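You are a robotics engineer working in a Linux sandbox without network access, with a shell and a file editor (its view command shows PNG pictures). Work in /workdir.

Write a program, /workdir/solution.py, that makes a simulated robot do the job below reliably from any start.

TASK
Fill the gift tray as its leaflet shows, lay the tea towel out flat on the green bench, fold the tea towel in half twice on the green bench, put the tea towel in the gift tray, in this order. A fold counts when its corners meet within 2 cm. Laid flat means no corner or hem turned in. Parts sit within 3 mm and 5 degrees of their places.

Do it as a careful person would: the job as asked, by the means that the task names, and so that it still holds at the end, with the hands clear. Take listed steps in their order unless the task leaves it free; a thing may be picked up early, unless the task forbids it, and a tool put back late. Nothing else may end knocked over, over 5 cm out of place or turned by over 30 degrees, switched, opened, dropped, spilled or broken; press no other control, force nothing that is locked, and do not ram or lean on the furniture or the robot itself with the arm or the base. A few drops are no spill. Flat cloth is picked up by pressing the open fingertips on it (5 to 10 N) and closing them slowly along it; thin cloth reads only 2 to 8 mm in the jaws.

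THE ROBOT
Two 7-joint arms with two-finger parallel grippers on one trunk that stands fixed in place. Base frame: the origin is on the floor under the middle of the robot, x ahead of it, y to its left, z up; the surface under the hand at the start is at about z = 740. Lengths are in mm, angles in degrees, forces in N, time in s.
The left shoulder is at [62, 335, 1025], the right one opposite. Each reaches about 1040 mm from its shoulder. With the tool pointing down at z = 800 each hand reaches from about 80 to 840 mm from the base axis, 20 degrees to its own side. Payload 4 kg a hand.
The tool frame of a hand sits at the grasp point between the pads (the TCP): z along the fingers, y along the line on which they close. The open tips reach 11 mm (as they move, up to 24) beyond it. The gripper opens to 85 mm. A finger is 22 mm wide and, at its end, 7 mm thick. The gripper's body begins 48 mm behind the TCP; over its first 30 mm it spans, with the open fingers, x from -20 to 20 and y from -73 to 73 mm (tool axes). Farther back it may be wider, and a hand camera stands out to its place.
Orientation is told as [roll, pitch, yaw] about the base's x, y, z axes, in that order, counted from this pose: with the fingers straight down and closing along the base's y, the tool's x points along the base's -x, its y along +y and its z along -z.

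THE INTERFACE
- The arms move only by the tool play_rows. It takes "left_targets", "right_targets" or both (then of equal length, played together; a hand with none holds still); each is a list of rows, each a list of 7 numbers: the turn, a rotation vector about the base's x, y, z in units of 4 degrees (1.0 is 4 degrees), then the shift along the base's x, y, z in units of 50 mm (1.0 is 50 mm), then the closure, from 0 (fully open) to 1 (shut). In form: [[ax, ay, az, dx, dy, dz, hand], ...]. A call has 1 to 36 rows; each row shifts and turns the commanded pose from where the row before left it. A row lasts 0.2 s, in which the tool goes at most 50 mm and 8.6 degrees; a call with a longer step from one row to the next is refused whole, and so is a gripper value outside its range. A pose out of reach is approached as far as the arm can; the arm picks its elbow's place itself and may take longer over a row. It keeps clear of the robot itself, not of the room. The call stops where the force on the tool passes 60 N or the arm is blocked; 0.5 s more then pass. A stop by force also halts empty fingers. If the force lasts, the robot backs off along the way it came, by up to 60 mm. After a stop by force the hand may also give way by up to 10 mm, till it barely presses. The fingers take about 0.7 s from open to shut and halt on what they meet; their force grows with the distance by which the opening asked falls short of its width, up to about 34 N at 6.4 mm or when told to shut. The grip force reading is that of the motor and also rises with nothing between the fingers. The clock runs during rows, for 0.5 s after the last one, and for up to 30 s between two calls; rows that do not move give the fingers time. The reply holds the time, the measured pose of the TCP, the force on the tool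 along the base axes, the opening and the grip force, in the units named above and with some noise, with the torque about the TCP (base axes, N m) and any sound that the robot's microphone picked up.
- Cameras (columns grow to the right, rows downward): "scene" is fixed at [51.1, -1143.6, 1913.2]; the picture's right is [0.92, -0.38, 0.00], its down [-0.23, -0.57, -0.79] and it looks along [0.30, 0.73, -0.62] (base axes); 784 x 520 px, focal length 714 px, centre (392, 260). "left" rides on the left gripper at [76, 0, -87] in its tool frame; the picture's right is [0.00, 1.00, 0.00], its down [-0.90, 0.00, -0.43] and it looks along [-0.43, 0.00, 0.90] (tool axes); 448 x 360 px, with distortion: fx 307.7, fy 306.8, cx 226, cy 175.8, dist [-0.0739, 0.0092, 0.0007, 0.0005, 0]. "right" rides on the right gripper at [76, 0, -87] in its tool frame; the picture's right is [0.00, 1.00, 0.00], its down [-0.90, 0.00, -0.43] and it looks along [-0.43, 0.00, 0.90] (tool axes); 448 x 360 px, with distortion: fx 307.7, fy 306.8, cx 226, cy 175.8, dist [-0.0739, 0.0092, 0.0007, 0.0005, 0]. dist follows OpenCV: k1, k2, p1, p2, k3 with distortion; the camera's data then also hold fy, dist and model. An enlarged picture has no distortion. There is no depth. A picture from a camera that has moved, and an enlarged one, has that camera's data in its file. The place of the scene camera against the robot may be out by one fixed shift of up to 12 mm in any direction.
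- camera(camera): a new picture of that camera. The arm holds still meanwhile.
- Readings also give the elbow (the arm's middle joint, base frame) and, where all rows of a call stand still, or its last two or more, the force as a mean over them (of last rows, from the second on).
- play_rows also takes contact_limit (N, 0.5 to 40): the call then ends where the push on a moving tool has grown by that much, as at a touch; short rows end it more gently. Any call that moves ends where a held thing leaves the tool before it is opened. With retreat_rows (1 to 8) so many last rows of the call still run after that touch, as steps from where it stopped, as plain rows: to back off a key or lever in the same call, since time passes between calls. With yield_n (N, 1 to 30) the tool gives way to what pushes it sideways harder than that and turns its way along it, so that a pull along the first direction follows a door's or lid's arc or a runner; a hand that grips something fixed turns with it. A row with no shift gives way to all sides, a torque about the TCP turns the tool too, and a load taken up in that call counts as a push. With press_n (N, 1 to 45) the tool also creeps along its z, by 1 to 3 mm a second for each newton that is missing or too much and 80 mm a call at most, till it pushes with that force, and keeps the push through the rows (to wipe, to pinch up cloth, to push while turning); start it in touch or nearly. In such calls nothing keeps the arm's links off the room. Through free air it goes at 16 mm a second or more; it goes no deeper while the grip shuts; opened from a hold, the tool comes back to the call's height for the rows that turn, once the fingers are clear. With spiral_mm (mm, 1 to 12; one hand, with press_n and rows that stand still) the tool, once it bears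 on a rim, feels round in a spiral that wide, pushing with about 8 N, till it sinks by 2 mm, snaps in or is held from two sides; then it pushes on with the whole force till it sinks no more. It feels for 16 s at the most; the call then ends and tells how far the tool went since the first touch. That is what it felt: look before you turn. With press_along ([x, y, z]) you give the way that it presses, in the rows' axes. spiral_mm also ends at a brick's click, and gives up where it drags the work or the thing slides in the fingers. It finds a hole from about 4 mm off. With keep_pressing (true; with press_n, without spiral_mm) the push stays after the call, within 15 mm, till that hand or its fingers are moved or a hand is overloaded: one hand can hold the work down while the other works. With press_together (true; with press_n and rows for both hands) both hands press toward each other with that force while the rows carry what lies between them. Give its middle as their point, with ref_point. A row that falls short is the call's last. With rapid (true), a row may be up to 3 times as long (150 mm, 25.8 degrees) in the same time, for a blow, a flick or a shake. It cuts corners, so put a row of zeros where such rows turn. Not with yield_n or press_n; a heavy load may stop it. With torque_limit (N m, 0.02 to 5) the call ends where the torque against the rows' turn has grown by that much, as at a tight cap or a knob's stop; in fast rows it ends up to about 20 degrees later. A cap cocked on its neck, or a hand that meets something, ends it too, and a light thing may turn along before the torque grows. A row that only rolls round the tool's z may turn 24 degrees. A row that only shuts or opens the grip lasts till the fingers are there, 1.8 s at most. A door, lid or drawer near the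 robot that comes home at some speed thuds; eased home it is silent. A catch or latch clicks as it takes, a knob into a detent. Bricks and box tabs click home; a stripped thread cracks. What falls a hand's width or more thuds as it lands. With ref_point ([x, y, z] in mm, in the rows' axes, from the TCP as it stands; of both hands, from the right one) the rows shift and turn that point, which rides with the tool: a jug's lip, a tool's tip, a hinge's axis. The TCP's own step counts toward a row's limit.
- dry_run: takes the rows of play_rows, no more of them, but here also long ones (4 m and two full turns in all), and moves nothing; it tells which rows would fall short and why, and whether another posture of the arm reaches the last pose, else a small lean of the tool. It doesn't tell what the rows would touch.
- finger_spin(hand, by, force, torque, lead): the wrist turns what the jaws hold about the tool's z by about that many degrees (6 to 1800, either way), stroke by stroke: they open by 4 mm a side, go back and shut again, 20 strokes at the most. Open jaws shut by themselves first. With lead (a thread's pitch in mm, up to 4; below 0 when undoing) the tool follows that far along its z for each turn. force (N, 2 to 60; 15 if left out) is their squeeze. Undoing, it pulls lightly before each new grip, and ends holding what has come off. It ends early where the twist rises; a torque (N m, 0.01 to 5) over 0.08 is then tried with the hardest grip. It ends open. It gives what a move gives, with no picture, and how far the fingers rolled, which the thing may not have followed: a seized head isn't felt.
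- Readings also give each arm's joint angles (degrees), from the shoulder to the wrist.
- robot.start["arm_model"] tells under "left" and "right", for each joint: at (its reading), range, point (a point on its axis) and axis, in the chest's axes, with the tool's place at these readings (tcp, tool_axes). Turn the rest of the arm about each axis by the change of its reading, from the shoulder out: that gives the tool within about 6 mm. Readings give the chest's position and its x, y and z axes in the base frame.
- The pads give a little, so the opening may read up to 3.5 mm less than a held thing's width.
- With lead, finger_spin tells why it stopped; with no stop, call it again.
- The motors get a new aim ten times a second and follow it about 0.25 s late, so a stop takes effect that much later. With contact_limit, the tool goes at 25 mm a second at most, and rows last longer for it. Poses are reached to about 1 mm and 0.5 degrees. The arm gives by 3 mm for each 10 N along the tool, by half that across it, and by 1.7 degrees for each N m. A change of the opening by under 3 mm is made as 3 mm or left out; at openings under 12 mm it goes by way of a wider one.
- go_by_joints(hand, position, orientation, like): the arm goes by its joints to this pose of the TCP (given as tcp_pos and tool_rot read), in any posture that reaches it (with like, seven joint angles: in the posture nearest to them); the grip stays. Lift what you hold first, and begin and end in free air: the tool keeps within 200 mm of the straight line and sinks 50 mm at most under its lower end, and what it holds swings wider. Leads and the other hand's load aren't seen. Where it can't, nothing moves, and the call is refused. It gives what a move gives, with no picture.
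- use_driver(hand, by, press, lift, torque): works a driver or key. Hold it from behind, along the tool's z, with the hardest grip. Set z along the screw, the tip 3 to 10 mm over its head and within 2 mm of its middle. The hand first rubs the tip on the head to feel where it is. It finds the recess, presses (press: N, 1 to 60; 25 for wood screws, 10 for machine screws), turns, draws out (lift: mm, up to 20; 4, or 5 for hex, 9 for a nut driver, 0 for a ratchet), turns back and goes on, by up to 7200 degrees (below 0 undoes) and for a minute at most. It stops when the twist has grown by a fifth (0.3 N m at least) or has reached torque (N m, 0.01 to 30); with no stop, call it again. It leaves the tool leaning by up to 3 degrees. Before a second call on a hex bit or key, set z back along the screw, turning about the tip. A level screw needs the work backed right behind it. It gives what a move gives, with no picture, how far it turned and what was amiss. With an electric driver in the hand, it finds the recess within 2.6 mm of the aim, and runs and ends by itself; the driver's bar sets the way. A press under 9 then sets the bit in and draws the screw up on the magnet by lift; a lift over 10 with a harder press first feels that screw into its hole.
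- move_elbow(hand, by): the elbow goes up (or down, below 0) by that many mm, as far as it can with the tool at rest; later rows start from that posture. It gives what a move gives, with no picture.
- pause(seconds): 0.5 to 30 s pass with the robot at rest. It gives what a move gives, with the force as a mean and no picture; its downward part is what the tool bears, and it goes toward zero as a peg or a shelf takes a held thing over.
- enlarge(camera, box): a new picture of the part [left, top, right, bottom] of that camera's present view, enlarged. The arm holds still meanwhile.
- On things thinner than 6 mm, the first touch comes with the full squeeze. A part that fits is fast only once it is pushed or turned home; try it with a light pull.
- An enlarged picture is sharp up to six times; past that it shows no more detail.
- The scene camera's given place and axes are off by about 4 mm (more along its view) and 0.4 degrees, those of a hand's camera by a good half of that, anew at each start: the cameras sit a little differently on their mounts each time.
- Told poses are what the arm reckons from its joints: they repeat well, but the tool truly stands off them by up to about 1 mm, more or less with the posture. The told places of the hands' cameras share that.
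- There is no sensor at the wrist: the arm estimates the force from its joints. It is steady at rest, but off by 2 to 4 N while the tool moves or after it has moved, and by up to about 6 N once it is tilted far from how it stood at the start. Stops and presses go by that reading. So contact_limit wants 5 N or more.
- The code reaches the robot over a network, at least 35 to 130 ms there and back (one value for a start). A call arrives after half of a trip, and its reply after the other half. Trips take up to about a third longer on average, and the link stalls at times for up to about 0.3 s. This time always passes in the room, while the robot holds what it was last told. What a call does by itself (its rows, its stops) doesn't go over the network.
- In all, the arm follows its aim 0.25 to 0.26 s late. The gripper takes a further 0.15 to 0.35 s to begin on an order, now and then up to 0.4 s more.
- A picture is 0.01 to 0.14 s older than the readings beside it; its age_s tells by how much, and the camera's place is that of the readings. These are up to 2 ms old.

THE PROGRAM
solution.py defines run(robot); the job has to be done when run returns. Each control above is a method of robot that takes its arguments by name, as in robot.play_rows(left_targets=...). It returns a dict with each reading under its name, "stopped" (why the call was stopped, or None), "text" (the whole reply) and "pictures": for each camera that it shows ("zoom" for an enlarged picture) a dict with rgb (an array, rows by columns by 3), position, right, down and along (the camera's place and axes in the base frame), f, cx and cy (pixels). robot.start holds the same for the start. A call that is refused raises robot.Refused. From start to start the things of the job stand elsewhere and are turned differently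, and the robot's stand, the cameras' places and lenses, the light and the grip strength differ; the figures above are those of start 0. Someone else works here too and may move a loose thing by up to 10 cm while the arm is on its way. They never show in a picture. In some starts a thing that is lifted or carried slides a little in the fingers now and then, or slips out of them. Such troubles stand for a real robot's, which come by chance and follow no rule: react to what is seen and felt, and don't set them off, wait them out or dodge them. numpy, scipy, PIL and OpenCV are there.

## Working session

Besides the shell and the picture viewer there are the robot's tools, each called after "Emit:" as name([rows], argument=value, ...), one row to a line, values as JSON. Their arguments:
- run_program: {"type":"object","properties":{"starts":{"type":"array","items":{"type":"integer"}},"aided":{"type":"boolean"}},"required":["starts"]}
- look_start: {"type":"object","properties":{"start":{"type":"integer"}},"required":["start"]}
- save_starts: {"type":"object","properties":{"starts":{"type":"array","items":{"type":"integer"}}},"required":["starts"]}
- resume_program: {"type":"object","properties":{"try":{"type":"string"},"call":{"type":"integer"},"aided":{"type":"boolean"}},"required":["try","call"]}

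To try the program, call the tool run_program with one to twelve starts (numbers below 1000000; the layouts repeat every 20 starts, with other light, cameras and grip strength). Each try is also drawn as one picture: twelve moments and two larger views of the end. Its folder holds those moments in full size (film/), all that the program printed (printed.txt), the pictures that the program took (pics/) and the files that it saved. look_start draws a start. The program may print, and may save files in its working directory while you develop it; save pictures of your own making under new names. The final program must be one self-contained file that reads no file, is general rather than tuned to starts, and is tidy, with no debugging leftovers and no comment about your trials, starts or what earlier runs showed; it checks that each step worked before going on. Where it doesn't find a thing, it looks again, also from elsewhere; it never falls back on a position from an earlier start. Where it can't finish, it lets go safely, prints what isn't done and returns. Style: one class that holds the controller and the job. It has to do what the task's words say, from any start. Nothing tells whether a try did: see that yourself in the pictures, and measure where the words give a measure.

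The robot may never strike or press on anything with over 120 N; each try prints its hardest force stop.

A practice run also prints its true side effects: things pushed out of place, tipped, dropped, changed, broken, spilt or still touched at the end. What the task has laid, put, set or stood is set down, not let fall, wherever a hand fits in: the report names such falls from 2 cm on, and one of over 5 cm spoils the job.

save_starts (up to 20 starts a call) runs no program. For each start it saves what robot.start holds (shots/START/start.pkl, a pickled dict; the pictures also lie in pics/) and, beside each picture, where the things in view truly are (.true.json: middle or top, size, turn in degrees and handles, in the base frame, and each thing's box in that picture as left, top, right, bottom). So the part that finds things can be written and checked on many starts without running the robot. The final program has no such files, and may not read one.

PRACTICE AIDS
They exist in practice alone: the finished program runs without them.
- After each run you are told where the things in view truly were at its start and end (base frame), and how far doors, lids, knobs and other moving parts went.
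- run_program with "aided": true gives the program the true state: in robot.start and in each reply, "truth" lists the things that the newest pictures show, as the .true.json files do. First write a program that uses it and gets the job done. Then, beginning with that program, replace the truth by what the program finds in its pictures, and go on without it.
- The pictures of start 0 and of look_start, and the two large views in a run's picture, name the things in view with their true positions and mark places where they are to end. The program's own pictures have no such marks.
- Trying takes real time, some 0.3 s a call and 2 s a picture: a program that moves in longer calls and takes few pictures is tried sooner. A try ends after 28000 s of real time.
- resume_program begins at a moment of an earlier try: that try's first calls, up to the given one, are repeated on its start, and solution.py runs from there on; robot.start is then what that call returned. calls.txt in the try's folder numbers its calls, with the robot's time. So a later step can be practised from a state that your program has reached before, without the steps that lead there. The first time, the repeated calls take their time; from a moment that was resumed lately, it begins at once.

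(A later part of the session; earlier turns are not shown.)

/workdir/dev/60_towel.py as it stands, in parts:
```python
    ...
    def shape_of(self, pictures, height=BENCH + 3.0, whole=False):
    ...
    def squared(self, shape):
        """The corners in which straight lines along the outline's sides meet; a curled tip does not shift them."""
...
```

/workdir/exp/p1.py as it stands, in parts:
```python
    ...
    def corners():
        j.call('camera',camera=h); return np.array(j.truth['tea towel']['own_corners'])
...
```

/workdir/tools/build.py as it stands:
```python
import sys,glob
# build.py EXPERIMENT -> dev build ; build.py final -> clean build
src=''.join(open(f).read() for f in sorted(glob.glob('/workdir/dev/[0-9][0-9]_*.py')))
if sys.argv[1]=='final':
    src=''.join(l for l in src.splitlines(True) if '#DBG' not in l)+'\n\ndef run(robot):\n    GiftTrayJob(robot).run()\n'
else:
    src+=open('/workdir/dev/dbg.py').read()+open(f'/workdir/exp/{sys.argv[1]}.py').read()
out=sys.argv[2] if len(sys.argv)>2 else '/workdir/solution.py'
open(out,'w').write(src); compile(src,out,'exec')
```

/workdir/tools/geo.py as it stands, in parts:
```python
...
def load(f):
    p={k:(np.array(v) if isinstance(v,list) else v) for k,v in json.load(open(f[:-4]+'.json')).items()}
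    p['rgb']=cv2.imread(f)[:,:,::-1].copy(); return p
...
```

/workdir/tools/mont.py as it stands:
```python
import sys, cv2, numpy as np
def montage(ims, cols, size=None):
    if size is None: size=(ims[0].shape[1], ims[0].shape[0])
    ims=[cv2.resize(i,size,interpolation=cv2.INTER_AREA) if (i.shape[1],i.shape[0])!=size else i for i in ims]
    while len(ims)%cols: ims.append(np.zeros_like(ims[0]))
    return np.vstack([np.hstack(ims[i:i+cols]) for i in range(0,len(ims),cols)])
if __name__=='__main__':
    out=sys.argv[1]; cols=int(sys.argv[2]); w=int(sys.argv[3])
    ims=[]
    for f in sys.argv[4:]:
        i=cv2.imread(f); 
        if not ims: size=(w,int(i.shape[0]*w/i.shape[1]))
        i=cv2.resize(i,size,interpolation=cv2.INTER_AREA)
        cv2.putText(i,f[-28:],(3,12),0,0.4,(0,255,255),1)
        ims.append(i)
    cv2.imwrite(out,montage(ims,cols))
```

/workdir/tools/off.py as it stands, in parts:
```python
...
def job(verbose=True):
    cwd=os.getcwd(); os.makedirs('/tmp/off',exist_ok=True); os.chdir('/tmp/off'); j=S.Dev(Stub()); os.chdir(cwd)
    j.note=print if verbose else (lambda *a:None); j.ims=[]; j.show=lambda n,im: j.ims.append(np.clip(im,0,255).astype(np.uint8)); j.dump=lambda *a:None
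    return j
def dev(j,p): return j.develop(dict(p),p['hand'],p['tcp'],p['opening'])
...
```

View /workdir/view/a.png

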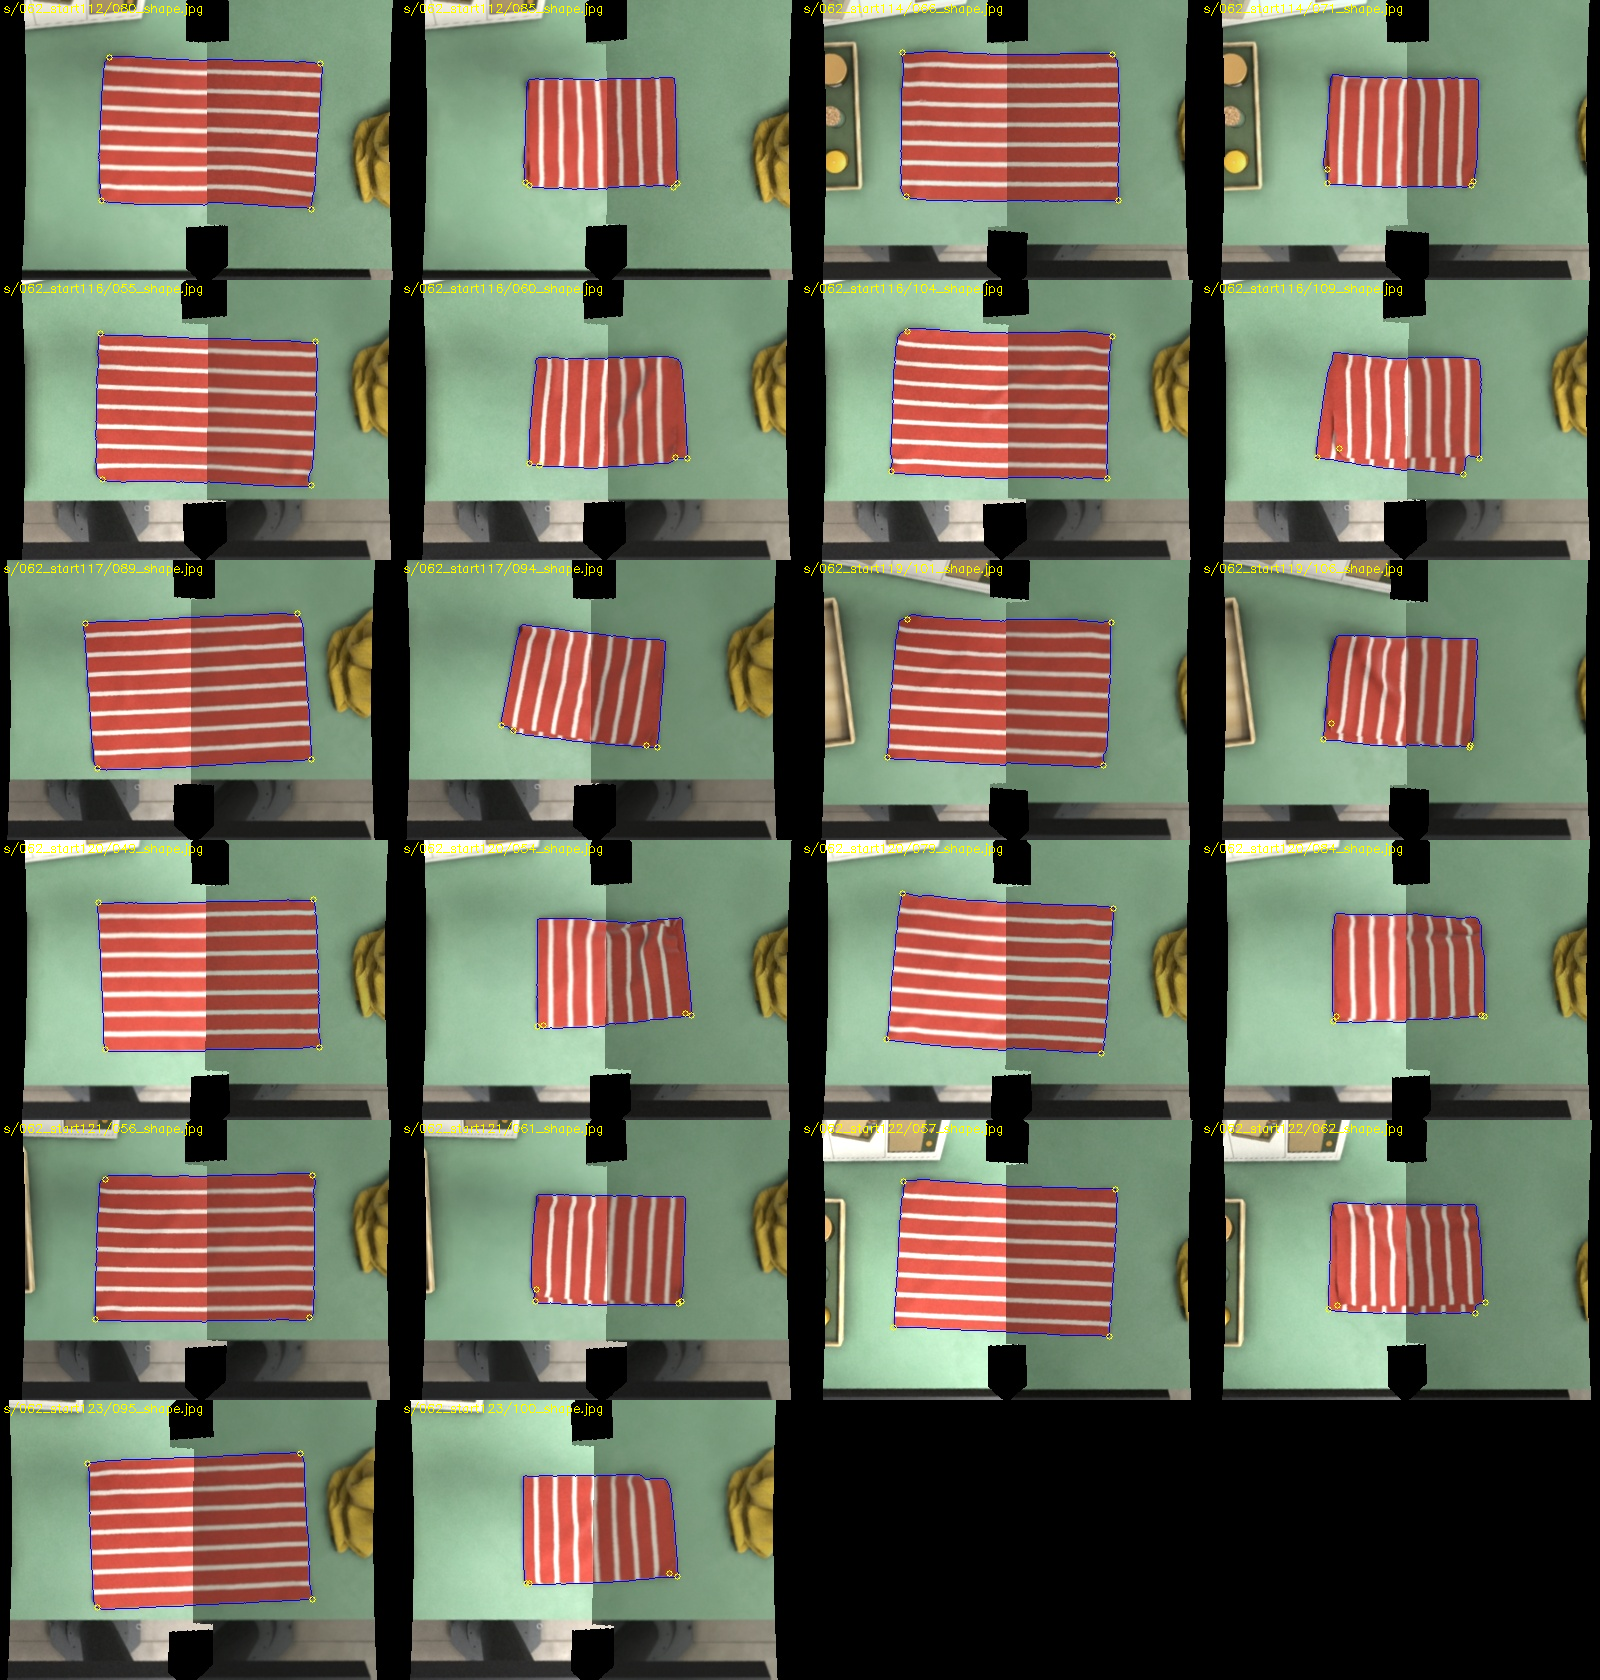

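```bash
cd /workdir && cat tools/off.py; ls runs/062_start115 | head -150 | tr '\n' ' '; sed -n 1,140p dev/30_see.py
```

```text
import sys,os,pickle,subprocess,importlib.util,numpy as np,cv2
sys.path.insert(0,'/workdir/tools')
subprocess.check_call(['python3','/workdir/tools/build.py','none','/tmp/sol_dev.py'])
sp=importlib.util.spec_from_file_location('S','/tmp/sol_dev.py'); S=importlib.util.module_from_spec(sp); sys.modules['S']=S; sp.loader.exec_module(S)
import mont
class Stub:
    start=pickle.load(open('/workdir/shots/0/start.pkl','rb'))
def job(verbose=True):
    cwd=os.getcwd(); os.makedirs('/tmp/off',exist_ok=True); os.chdir('/tmp/off'); j=S.Dev(Stub()); os.chdir(cwd)
    j.note=print if verbose else (lambda *a:None); j.ims=[]; j.show=lambda n,im: j.ims.append(np.clip(im,0,255).astype(np.uint8)); j.dump=lambda *a:None
    return j
def dev(j,p): return j.develop(dict(p),p['hand'],p['tcp'],p['opening'])
def rgb(t):
    g=np.exp(t[...,2]+5.0); return np.clip(np.dstack([g*np.exp(t[...,0]-.23),g,g*np.exp(t[...,1]-.21)]),0,255).astype(np.uint8)
def save(ims,cols,size=None,f='/workdir/view/a.png'): cv2.imwrite(f,mont.montage([np.ascontiguousarray(i[:,:,::-1]) for i in ims],cols,size))
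001_survey.pkl 002_ring.jpg 002_ring.pkl 003_ring.jpg 003_ring.pkl 004_ring.jpg 004_ring.pkl 005_ring.jpg 005_ring.pkl 006_ring.jpg 006_ring.pkl 007_ring.jpg 007_ring.pkl 008_ring.jpg 008_ring.pkl 009_ring.jpg 009_ring.pkl 010_ring.jpg 010_ring.pkl 011_ring.jpg 011_ring.pkl 012_ring.jpg 012_ring.pkl 013_ring.jpg 013_ring.pkl 014_ring.jpg 014_ring.pkl 015_ring.jpg 015_ring.pkl 016_ring.jpg 016_ring.pkl 017_ring.jpg 017_ring.pkl 018_ring.jpg 018_ring.pkl 019_ring.jpg 019_ring.pkl 020_ring.jpg 020_ring.pkl 021_ring.jpg 021_ring.pkl 022_ring.jpg 022_ring.pkl 023_ring.jpg 023_ring.pkl 024_ring.jpg 024_ring.pkl 025_ring.jpg 025_ring.pkl 026_ring.jpg 026_ring.pkl 027_ring.jpg 027_ring.pkl 028_ring.jpg 028_ring.pkl 029_ring.jpg 029_ring.pkl 030_ring.jpg 030_ring.pkl 031_ring.jpg 031_ring.pkl 032_ring.jpg 032_ring.pkl 033_ring.jpg 033_ring.pkl 034_shape.jpg 034_shape.pkl 035_shape.jpg 035_shape.pkl 036_corner.jpg 037_pinched.jpg 038_hanging.jpg 039_shape.jpg 039_shape.pkl 040_corner.jpg 041_pinched.jpg 042_stretched.jpg 043_edge.jpg 044_down.jpg 045_shape.jpg 045_shape.pkl 046_corner.jpg 047_corner.jpg 048_pinched.jpg 049_stretched.jpg 050_edge.jpg 051_down.jpg 052_shape.jpg 052_shape.pkl 053_corner.jpg 054_corner.jpg 055_pinched.jpg 056_stretched.jpg 057_edge.jpg 058_down.jpg 059_shape.jpg 059_shape.pkl 060_corner.jpg 061_corner.jpg 062_pinched.jpg 063_stretched.jpg 064_down.jpg 065_shape.jpg 065_shape.pkl 066_corner.jpg 067_corner.jpg 068_pinched.jpg 069_stretched.jpg 070_edge.jpg 071_down.jpg 072_shape.jpg 072_shape.pkl 073_corner.jpg 074_corner.jpg 075_pinched.jpg 076_stretched.jpg 077_shape.jpg 077_shape.pkl 078_corner.jpg 079_pinched.jpg 080_hanging.jpg 081_shape.jpg 081_shape.pkl 082_corner.jpg 083_pinched.jpg 084_hanging.jpg 085_shape.jpg 085_shape.pkl 086_corner.jpg 087_pinched.jpg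 088_stretched.jpg 089_edge.jpg 090_down.jpg 091_shape.jpg 091_shape.pkl 092_corner.jpg 093_corner.jpg 094_pinched.jpg 095_stretched.jpg 096_edge.jpg 097_down.jpg 098_shape.jpg 098_shape.pkl 099_corner.jpg 100_corner.jpg 101_pinched.jpg 102_stretched.jpg 103_edge.jpg 104_down.jpg 105_shape.jpg 
    # ------------------------------------------------------------------ seeing

    def picture(self, hand, around=None, radius=None):
        """A new picture from a hand at rest; with a point and a radius, that spot enlarged."""
        if around is None:
            picture = dict(self.call("camera", camera=hand)["pictures"][hand])
        else:
            lens = self.lens(hand, self.position(hand), self.axes(hand))
            size = np.array(lens["rgb"].shape[1::-1], float)
            half = np.minimum(radius * lens["f"] / ((around - lens["position"]) @ lens["along"]) * size / size[1], size / 2)
            middle = np.clip(self.project(lens, around), half, size - half)
            box = [int(value) for value in (*(middle - half), *(middle + half))]
            picture = dict(self.call("enlarge", camera=hand, box=box)["pictures"]["zoom"])
        return self.develop(picture, hand, self.position(hand), self.opening(hand))

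    def lens(self, hand, position, axes):
        """The data of a hand's camera for some pose of the tool."""
        turned = axes @ Rotation.from_euler("y", -CAMERA_PITCH, degrees=True).as_matrix()
        return dict(self.robot.start["pictures"][hand], position=position + axes @ (CAMERA + self.mount_error[hand]),
                    right=turned[:, 1], down=-turned[:, 0], along=turned[:, 2])

    def develop(self, picture, hand, position, opening):
        """Adds the tool's pose, the tints and the mask of what the hand's own fingers leave free."""
        axes = np.column_stack([-picture["down"], picture["right"], picture["along"]])
        axes = axes @ Rotation.from_euler("y", CAMERA_PITCH, degrees=True).as_matrix()
        picture.update(hand=hand, tcp=position, axes=axes, opening=opening,
                       position=position + axes @ (CAMERA + self.mount_error[hand]))
        logs = np.log(cv2.GaussianBlur(picture["rgb"].astype(np.float32), (0, 0), 0.6) + 4.0)
        tint = np.dstack([logs[..., 0] - logs[..., 1], logs[..., 2] - logs[..., 1], logs[..., 1]])
        if hand not in self.bench_tint:
            green = (tint[..., 0] + tint[..., 1] < -0.25) & (tint[..., 0] < -0.1) & (tint[..., 2] > 4.1)
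            self.bench_tint[hand] = np.median(tint[green], axis=0)
        picture["tint"] = tint - self.bench_tint[hand]
        free = np.ones(tint.shape[:2], np.uint8)
        half, tip = opening / 2, self.tip_length(opening)
        pad = (13.0, ((half - 0.5, tip + 1), (half + 17, tip + 1), (half - 0.5, tip - 40), (half + 17, tip - 40)))
        knuckle = (20.0, ((half + 4, tip - 36), (half + 38, tip - 34), (half, tip - 50), (80.0, -62.0)))
        for width, corners in (pad, knuckle):
            for side in (-1.0, 1.0):
                outline = np.array([[x, side * y, z] for x in (-width, width) for y, z in corners])
                pixels = np.clip(self.project(picture, position + outline @ axes.T), -20000, 20000)
                cv2.fillConvexPoly(free, cv2.convexHull(pixels.astype(np.int32)), 0)
        picture["free"] = free.astype(np.float32)
        return picture

    def calibrate(self, hand, pictures):
        """Finds how far a camera is off its nominal place from where it sees the open fingers' dark pads."""
        tip = self.tip_length(FULL_OPENING)
        x, y = np.arange(-8.0, 17.0, 0.1), np.arange(33.0, 56.0, 0.1)
        corners = []
        for side in (-1.0, 1.0):
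            plane = np.stack(np.meshgrid(x, side * y, tip, indexing="ij"), -1)[:, :, 0]
            view = np.max([self.sample(picture, picture["tcp"] + plane @ picture["axes"].T, "tint")[0][..., 2] for picture in pictures], axis=0)
            inner = y[np.argmin(ndimage.gaussian_filter1d(view[np.abs(x + 2) < 3].mean(axis=0), 3, order=1))]
            front = x[np.argmax(ndimage.gaussian_filter1d(view[:, np.abs(y - inner - 2.0) < 0.5].mean(axis=1), 3, order=1))]
            corners.append([front, side * inner])
        seen = np.mean(corners, axis=0)
        scale = (corners[1][1] - corners[0][1]) / FULL_OPENING
        true = np.array([*((TIP_FRONT, 0.0) - (seen - CAMERA[:2]) / scale), tip - (tip - CAMERA[2]) / scale])
        self.mount_error[hand] = np.clip(true - CAMERA, -5.0, 5.0)
        self.note('mount', hand, self.mount_error[hand], np.array(corners).ravel())  #DBG

    @staticmethod
    def tip_length(opening):
        """How far the fingertips reach beyond the TCP."""
        return 24.3 - 0.93 * (57.0 - np.sqrt(57.0 ** 2 - (opening / 2 - 4.7) ** 2))

    @staticmethod
    def project(picture, points):
        offset = np.asarray(points, float) - picture["position"]
        depth = np.maximum(offset @ picture["along"], 1.0)
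        x, y = offset @ picture["right"] / depth, offset @ picture["down"] / depth
        if "dist" in picture:
            k1, k2, p1, p2, k3 = picture["dist"]
            square = np.minimum(x * x + y * y, 1.5)
            gain = 1 + square * (k1 + square * (k2 + square * k3))
            x, y = (x * gain + 2 * p1 * x * y + p2 * (square + 2 * x * x),
                    y * gain + 2 * p2 * x * y + p1 * (square + 2 * y * y))
        return np.stack([picture["cx"] + picture["f"] * x, picture["cy"] + picture.get("fy", picture["f"]) * y], -1)

    def sample(self, picture, points, *layers):
        """The values of some layers of a picture where an array of points shows in it."""
        pixels = self.project(picture, points).astype(np.float32)
        return [cv2.remap(picture[layer] if isinstance(layer, str) else layer, pixels[..., 0], pixels[..., 1], cv2.INTER_LINEAR)
                for layer in layers]

    def from_above(self, pictures, height, grid=None):
        """The tints on a level plane, each from the picture that sees it most steeply, and where any does."""
        grid = self.grid if grid is None else grid
        points = np.dstack([grid, np.full(grid.shape[:2], height)])
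        tints, best = np.zeros(points.shape, np.float32), np.full(grid.shape[:2], np.inf)
        for picture in pictures:
            tint, free = self.sample(picture, points, "tint", "free")
            slant = np.linalg.norm(grid - picture["position"][:2], axis=-1) / (picture["position"][2] - height)
            better = (free > 0.99) & (slant < best)
            tints[better], best[better] = tint[better], slant[better]
        return tints, best < 1.3

    @staticmethod
    def likeness(tints, tint, spread):
        return np.exp(-((tints[..., 0] - tint[0]) ** 2 + (tints[..., 1] - tint[1]) ** 2) / spread ** 2).astype(np.float32)

    @staticmethod
    def is_green(tints):
        return (tints[..., 0] < 0.13) & (tints[..., 0] + 0.5 * tints[..., 1] < 0.13) & (np.abs(tints[..., 1] + 0.05) < 0.2)

    @staticmethod
    def is_red(tints):
        return (tints[..., 0] > 0.68) & (tints[..., 1] > -0.25)

    @staticmethod
    def disc(radius, cell=CELL):
        size = int(np.ceil(radius / cell))
        return (np.hypot(*np.mgrid[-size:size + 1, -size:size + 1]) * cell <= radius).astype(np.uint8)

    @staticmethod
    def largest(mask):
        labels, count = ndimage.label(mask)
        return labels == 1 + np.argmax(np.bincount(labels.ravel())[1:]) if count else np.zeros(mask.shape, bool)

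    def in_tray_frame(self, points):
        along = self.direction(self.tray[2])
        return (np.asarray(points)[..., :2] - self.tray[:2]) @ np.array([along, [-along[1], along[0]]]).T

    def tray_point(self, point):
        along = self.direction(self.tray[2])
        return self.tray[:2] + np.asarray(point) @ np.array([along, [-along[1], along[0]]])

    def find_tray(self, pictures):
        """The tray's middle and heading, from its wooden floor and rim around the green insert."""
        tints, seen = self.from_above(pictures, BENCH + TRAY_HEIGHT)
        wood = np.minimum(1.5 * self.likeness(tints, WOOD, 0.17), 1.0)
        image = np.where(seen, wood - self.is_green(tints), 0.0).astype(np.float32)

        def match(angle, scale):
            size = int(225 / CELL / scale)
            offsets = np.stack(np.mgrid[-size:size + 1, -size:size + 1], -1) * CELL * scale
            along, across = offsets @ self.direction(angle), offsets @ self.direction(angle + 90)
            out = np.maximum(np.abs(along), np.abs(across))
```

```bash
cd /workdir && cat > /tmp/an1.py <<'E'
import sys,glob,re; sys.path.insert(0,'/workdir/tools')
from off import *
rows=[]; ims=[]
for d in sorted(glob.glob('runs/062_*')):
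    way=None; img=None; cases=[]
    for l in open(d+'/log.txt'):
        if l.startswith('# saved') and 'shape' in l: img=l.split()[2][:3]
        if l.startswith('# R way'): way=l.split()[3]
        if l.startswith('# R TROUBLE'): way=None
        if l.startswith('# R STATE'):
            if way is not None: cases.append((way,img))
            way=None
    for way,img in cases:
        pics,truth,me,bt=pickle.load(open(f'{d}/{img}_shape.pkl','rb'))
        t=truth['tea towel']
        if t['lies_open']<0.945: continue
        j=job(False); j.mount_error=me; j.bench_tint=bt; j.truth=truth
        ps=[dev(j,p) for p in pics]; sh=j.shape_of(ps); sq=j.squared(sh)
        c=np.array(t['own_corners']); out=[]
        for k in range(4):
            i=np.argmin(np.linalg.norm(c[:,:2]-sq[k],axis=1)); e=c[i,:2]-sq[k]
            sx=(1,-1,-1,1)[k]; sy=(-1,-1,1,1)[k]
            out.append(f'({sx*e@sh.ahead:3.0f},{sy*e@sh.left:3.0f},z{c[i,2]-740:2.0f},g{np.linalg.norm(sq[k]-sh.corners[k]):2.0f})')
        rows.append((way,d[-3:],img,' '.join(out)))
for r in sorted(rows): print(*r)
E
python3 /tmp/an1.py; echo 'near-left far-left far-right near-right: (inward x, inward y, z, gap)'
```

```text
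0 112 074 (  5, -1,z 4,g 6) ( -7, 10,z11,g 8) ( -5,  0,z 1,g 3) (  1, -1,z 2,g 4)
0 113 115 (  9,  6,z18,g11) ( -2, -4,z 2,g 2) ( -3,  0,z 8,g 3) (  1, -3,z11,g 1)
0 114 066 (  7, 10,z 1,g11) ( -1, -2,z 1,g 4) ( -3, 11,z 1,g 8) ( -1, -2,z 8,g 1)
0 116 049 ( 12,  0,z 1,g12) ( -8,-21,z 9,g24) ( -4,  3,z 1,g 5) (  5, -2,z 1,g10)
0 116 104 (  6,  0,z 4,g 5) (  0, 23,z16,g10) (  5, -7,z 8,g 6) ( -1, -3,z 1,g 2)
0 117 089 (  4,  5,z 1,g 9) ( -2,  0,z 1,g 1) (  0,  8,z 1,g 8) ( -2, -0,z 1,g 1)
0 118 070 ( 27, 15,z17,g22) ( -5,-20,z 5,g18) ( -6,  7,z 1,g 6) (  6,  2,z 3,g11)
0 119 061 (  8, -1,z 9,g 8) (  6, 12,z11,g 9) (  4,-13,z 1,g12) (  2,  0,z 1,g 7)
0 119 094 (  4,  2,z 1,g 6) ( -7, -1,z 4,g 3) ( 12, 11,z20,g14) ( -6, -2,z 7,g 1)
0 120 049 (  6, -0,z 4,g 5) ( -5, -1,z 1,g 1) ( -2,  5,z 1,g 5) ( -3, -1,z 3,g 1)
0 120 079 (  6, -3,z 5,g 6) ( -7,  3,z 7,g 5) ( -1, -2,z 8,g 2) ( -4,  4,z 2,g 4)
0 121 049 (  6,  2,z 2,g 8) ( -3, -1,z 8,g 1) ( -9, 15,z 8,g 9) (  5,  1,z 1,g 7)
0 122 057 ( -4, -2,z 4,g 2) (  1,  1,z 1,g 3) ( -5,  2,z 3,g 5) ( -0, -2,z 1,g 2)
1 113 122 ( -0, -1,z 1,g 3) ( -7, -0,z 1,g 5) (  2, -3,z 1,g 4) ( -5,  0,z 3,g 3)
1 115 059 ( 11,  5,z15,g13) ( -7, -4,z 3,g 6) (  5, -5,z 1,g 7) (  0,  1,z 1,g 4)
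1 115 105 (  5,  1,z 9,g 6) ( -7,  1,z 4,g 4) (  1,  1,z14,g 3) ( -1, -1,z 1,g 3)
1 119 081 (  4, -1,z10,g 5) ( 10, 11,z15,g10) (  3, -3,z 9,g 3) ( -1, 13,z 1,g14)
1 119 101 (  2, -1,z 4,g 3) (  3, 18,z12,g 8) (  1, -1,z10,g 1) (  0,  4,z 1,g 7)
1 121 056 (  2,  1,z 1,g 4) (  4, 11,z14,g 8) (  2,  2,z16,g 2) (  2,  7,z10,g 6)
1 123 095 (  4,  6,z 1,g 7) (  1, -3,z 1,g 3) ( -1,  4,z 1,g 4) ( -1, -5,z 1,g 3)
2 112 080 (  4,  5,z 6,g 8) ( -0, 11,z12,g 8) (  1,  3,z 1,g 3) (-10,  2,z 6,g 8)
2 113 108 (  1, -6,z 8,g 2) ( 22, 21,z 1,g22) (  2, -4,z 1,g 5) ( -5, -1,z 3,g 2)
2 115 065 ( 14,  8,z19,g13) ( -5, -3,z 3,g 3) (  2,  0,z 1,g 4) ( -6,  4,z 1,g 6)
2 115 111 (  0, -3,z11,g 0) ( -0, -0,z 1,g 3) (  6,  1,z15,g 4) ( -5, -3,z 1,g 2)
2 116 055 (  0, 12,z 1,g 7) ( -4,  3,z 5,g 1) ( -2,  4,z 1,g 5) ( -1, -1,z 1,g 5)
2 119 087 ( -1, -1,z 4,g 1) ( 12, 12,z15,g10) (  6, -2,z 1,g 4) ( -3, 19,z 1,g20)
near-left far-left far-right near-right: (inward x, inward y, z, gap)
```

```bash
cd /workdir && python3 tools/mont.py view/a.png 4 448 runs/062_start115/{060,061,062,064,066,067,068,071}_*.jpg runs/062_start113/{116,117}_*.jpg runs/062_start119/{082,083,088,089,095,096}_*.jpg
```

```text
(no output)
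```

View /workdir/view/a.png

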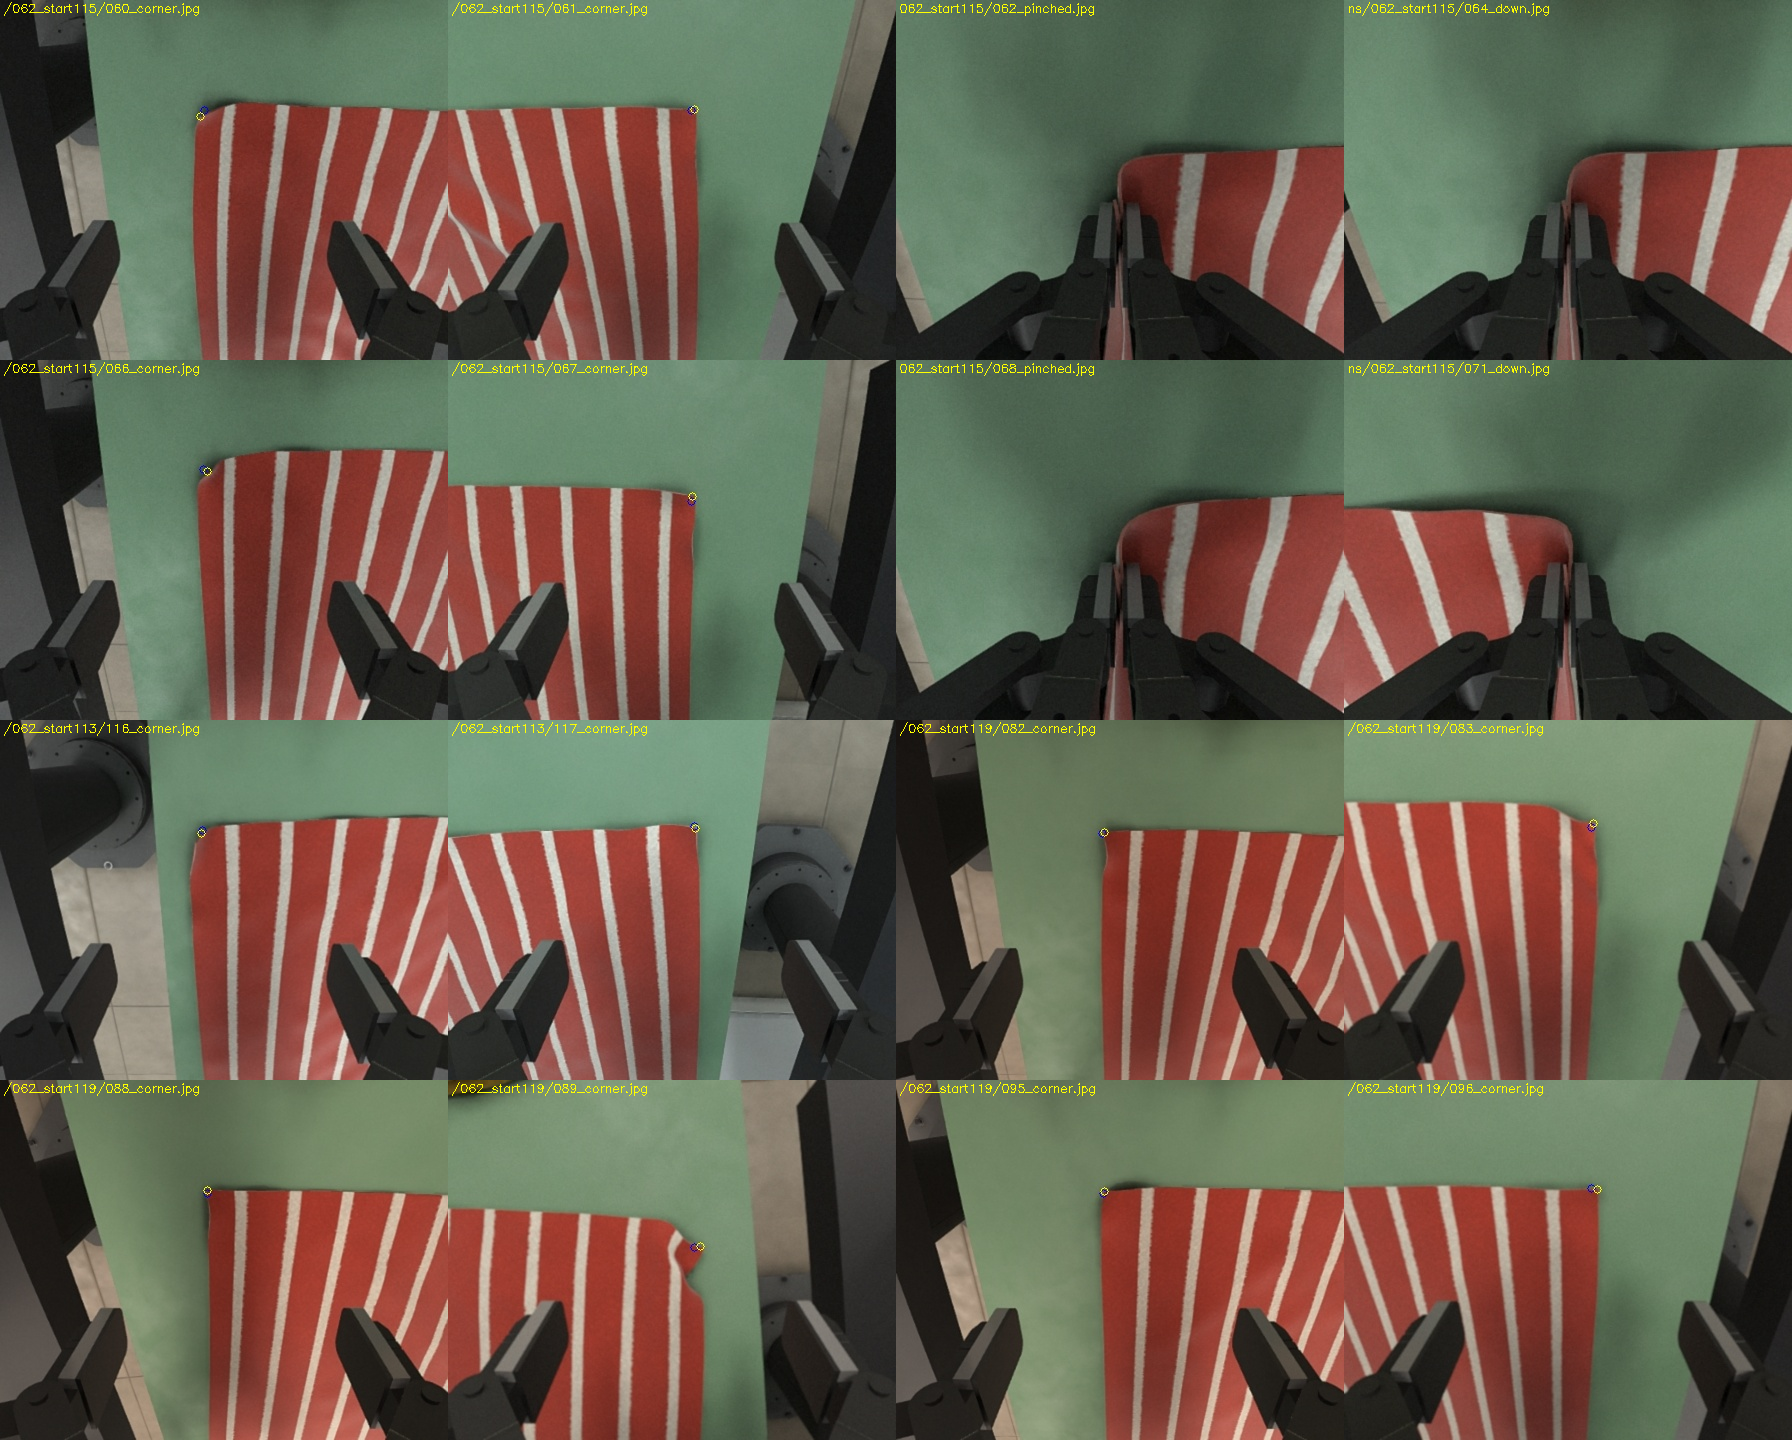

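```bash
cd /workdir && python3 tools/mont.py view/a.png 5 360 runs/062_start118/{070,071,073,074,075,077,078,079,081,082}_*.jpg runs/062_start117/{032,033,034,035,036,037,038,039,040,041,042,043,044,045,046,047,048,049,050,051,052,053,054,055,056}_*.jpg; grep -n -e 'stopped' runs/062_start113/log.txt | cut -c1-330 | grep -v 'touch' | head; grep -n -B12 -A8 'pinched.*44.4' runs/062_start122/log.txt | cut -c1-220
```

```text
51:[35 t44] {'contact_limit': 6} L p[404.4 413.4 792.2] a[90 0 0] F[0.2 1.1 2.4] o49.6 g42.7 j3=-4 j7=99 ey=397 stopped in row 7 (left hand): the force on the tool changed by as much as was asked; the commanded pose now lies on the row's line, as far along as the tool got
92:[62 t77] {'contact_limit': 6} L p[405.2 410.6 805.2] a[90 -8 0] F[-0.3 0.5 0.2] o56.1 g42.8 j3=1 j7=83 ey=356 stopped in row 6 (left hand): the force on the tool changed by as much as was asked; the commanded pose now lies on the row's line, as far along as the tool got
105:[71 t89] {'contact_limit': 6} L p[404.8 410.2 819.8] a[90 -8 0] F[0.1 0.2 1.5] o0.0 g34.8 j3=1 j7=83 ey=354 stopped in row 5 (left hand): the force on the tool changed by as much as was asked; the commanded pose now lies on the row's line, as far along as the tool got
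143:[96 t119] {'contact_limit': 6} L p[489.8 417.6 808.1] a[90 0 0] F[-0.5 1.1 2.5] o33.5 g42.9 j3=-10 j7=92 ey=414 stopped in row 7 (left hand): the force on the tool changed by as much as was asked; the commanded pose now lies on the row's line, as far along as the tool got
185:[124 t148] {'contact_limit': 6} L p[490.6 417.2 836.1] a[90 0 0] F[0.1 1.0 1.8] o32.5 g42.3 j3=-14 j7=91 ey=420 stopped in row 5 (left hand): the force on the tool changed by as much as was asked; the commanded pose now lies on the row's line, as far along as the tool got
198:[133 t160] {'contact_limit': 6} L p[490.6 418.6 844.6] a[90 0 0] F[0.3 0.8 0.9] o0.0 g35.1 j3=-14 j7=92 ey=420 stopped in row 5 (left hand): the force on the tool changed by as much as was asked; the commanded pose now lies on the row's line, as far along as the tool got
253:[168 t202] {'contact_limit': 6} L p[570.5 422.7 800.8] a[90 0 0] F[0.6 1.4 0.9] o39.7 g41.8 j3=-4 j7=98 ey=400 stopped in row 5 (left hand): the force on the tool changed by as much as was asked; the commanded pose now lies on the row's line, as far along as the tool got
381:[266 t409]  L p[444.1 139.0 827.6] a[-91 -3 1] F[-0.3 3.5 0.4] o4.3 g8.1 j3=-43 j7=-147 ey=358 stops so far: 1 | stopped in row 8 (right hand): the arm was blocked (hand on the other arm); the commanded pose is now the measured one
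414:[292 t461]  R p[451.1 -396.6 1032.1] a[87 4 -2] F[0.8 -4.7 -0.7] o4.3 g44.5 j3=-36 j7=-97 ey=-395 right hand out of reach, approached as far as the arm can: row 4 (row 4: the arm would meet the other arm; short by 20.0 mm and 0.0 degrees) | stops so far: 2, the hardest at 60 N | stopped in row 5 (left hand): the force on the
415:[293 t463]  R p[461.5 -397.1 915.9] a[88 3 -3] F[-0.6 -1.7 7.2] o4.3 g45.4 j3=-33 j7=-104 ey=-423 right hand out of reach, approached as far as the arm can: row 7 (row 7: the arm would meet the other arm; short by 11.0 mm and 0.0 degrees) | stops so far: 3, the hardest at 85 N | stopped in row 7 (right hand): the force on th
503-# R view TRUE [[458,150,741],[397,188,741],[384,150,805],[458,170,741]] open 0.15 top 851 d [72,100,20,76,98,64]
504-# R STATE 361 574 folds -1 ['trouble', 'diagonal', 'trouble']
505-[362 t579]  L p[420.5 289.0 1099.9] a[-90 0 0] F[-0.4 0.8 0.2] o85.3 g0.0 j3=76 j7=-79 ey=239 stops so far: 4
506-[363 t582]  R p[476.3 182.0 973.5] a[-158 12 0] F[-0.5 -2.0 -0.5] o84.8 g0.0 j3=-45 j7=-51 ey=-141 stops so far: 4
507-[364 t584]  R p[476.4 181.4 866.8] a[-159 12 0] F[-0.7 -1.5 0.0] o84.8 g0.0 j3=-43 j7=-58 ey=-135 stops so far: 4
508-# saved 079_corner
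509-# corner [502. 192.] [493.7 188.8] true minus seen [[-36.0, -19.0, 1.0], [-36.0, -39.0, 1.0]]
510-[366 t585]  R p[467.6 178.6 792.8] a[-158 12 0] F[-1.1 -1.1 -0.2] o64.0 g0.2 j3=-40 j7=-63 ey=-123 stops so far: 4
511-[367 t587]  R p[468.5 181.3 766.5] a[-158 12 0] F[0.1 -0.4 5.6] o66.8 g2.9 j3=-39 j7=-65 ey=-116 stops so far: 4
512-[368 t589] {'press_n': 8, 'press_along': [0.0, 0.0, -1.0]} R p[468.5 181.5 765.5] a[-158 12 0] F[-0.3 0.3 6.7] o66.8 g3.6 j3=-39 j7=-65 ey=-116 stops so far: 4
513-[369 t597] {'press_n': 8, 'press_along': [0.0, 0.0, -1.0]} R p[468.7 179.4 767.8] a[-159 12 1] F[-1.0 -1.4 8.2] o44.4 g26.4 j3=-38 j7=-65 ey=-112 stops so far: 4
514-# saved 080_pinched
515:# R pinched 370 [44.4] [[474, 181, 744]] TRUE [[455,148,741],[395,160,741],[399,125,807],[469,156,741]] open 0.14 top 829 d [61,101,16,75,90,74]
516-# R TROUBLE 370 the towel is not in the fingers
517-[371 t599]  R p[467.3 178.4 892.9] a[-158 12 0] F[-0.4 -1.3 -0.4] o0.0 g25.7 j3=-44 j7=-58 ey=-141 stops so far: 4 | stopped in row 3 (right hand): the held thing left the tool; the commanded pose is now the measured
518-[372 t600]  R p[467.7 178.5 900.0] a[-158 12 0] F[-1.1 -1.7 -0.4] o0.0 g30.5 j3=-44 j7=-58 ey=-142 stops so far: 4
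519-[373 t604]  L p[449.2 55.1 1119.5] a[-90 8 0] F[-0.9 -0.9 -0.3] o85.3 g0.1 j3=68 j7=-103 ey=98 R p[449.0 -325.0 1120.1] a[90 8 0] F[-1.3 0.4 -2.1] o85.3 g0.1 j3=-22 j7=-102 ey=-351 stops so far: 4
520-# saved 081_shape
521-# R view TRUE [[460,147,741],[395,150,741],[381,113,797],[491,166,741]] open 0.16 top 839 d [65,134,36,69,103,97]
522-# R STATE 375 604 folds -1 ['trouble', 'diagonal', 'trouble']
523-[376 t609]  L p[419.5 291.0 1101.2] a[-90 0 0] F[0.6 1.8 -0.1] o85.3 g0.1 j3=76 j7=-80 ey=240 stops so far: 4
```

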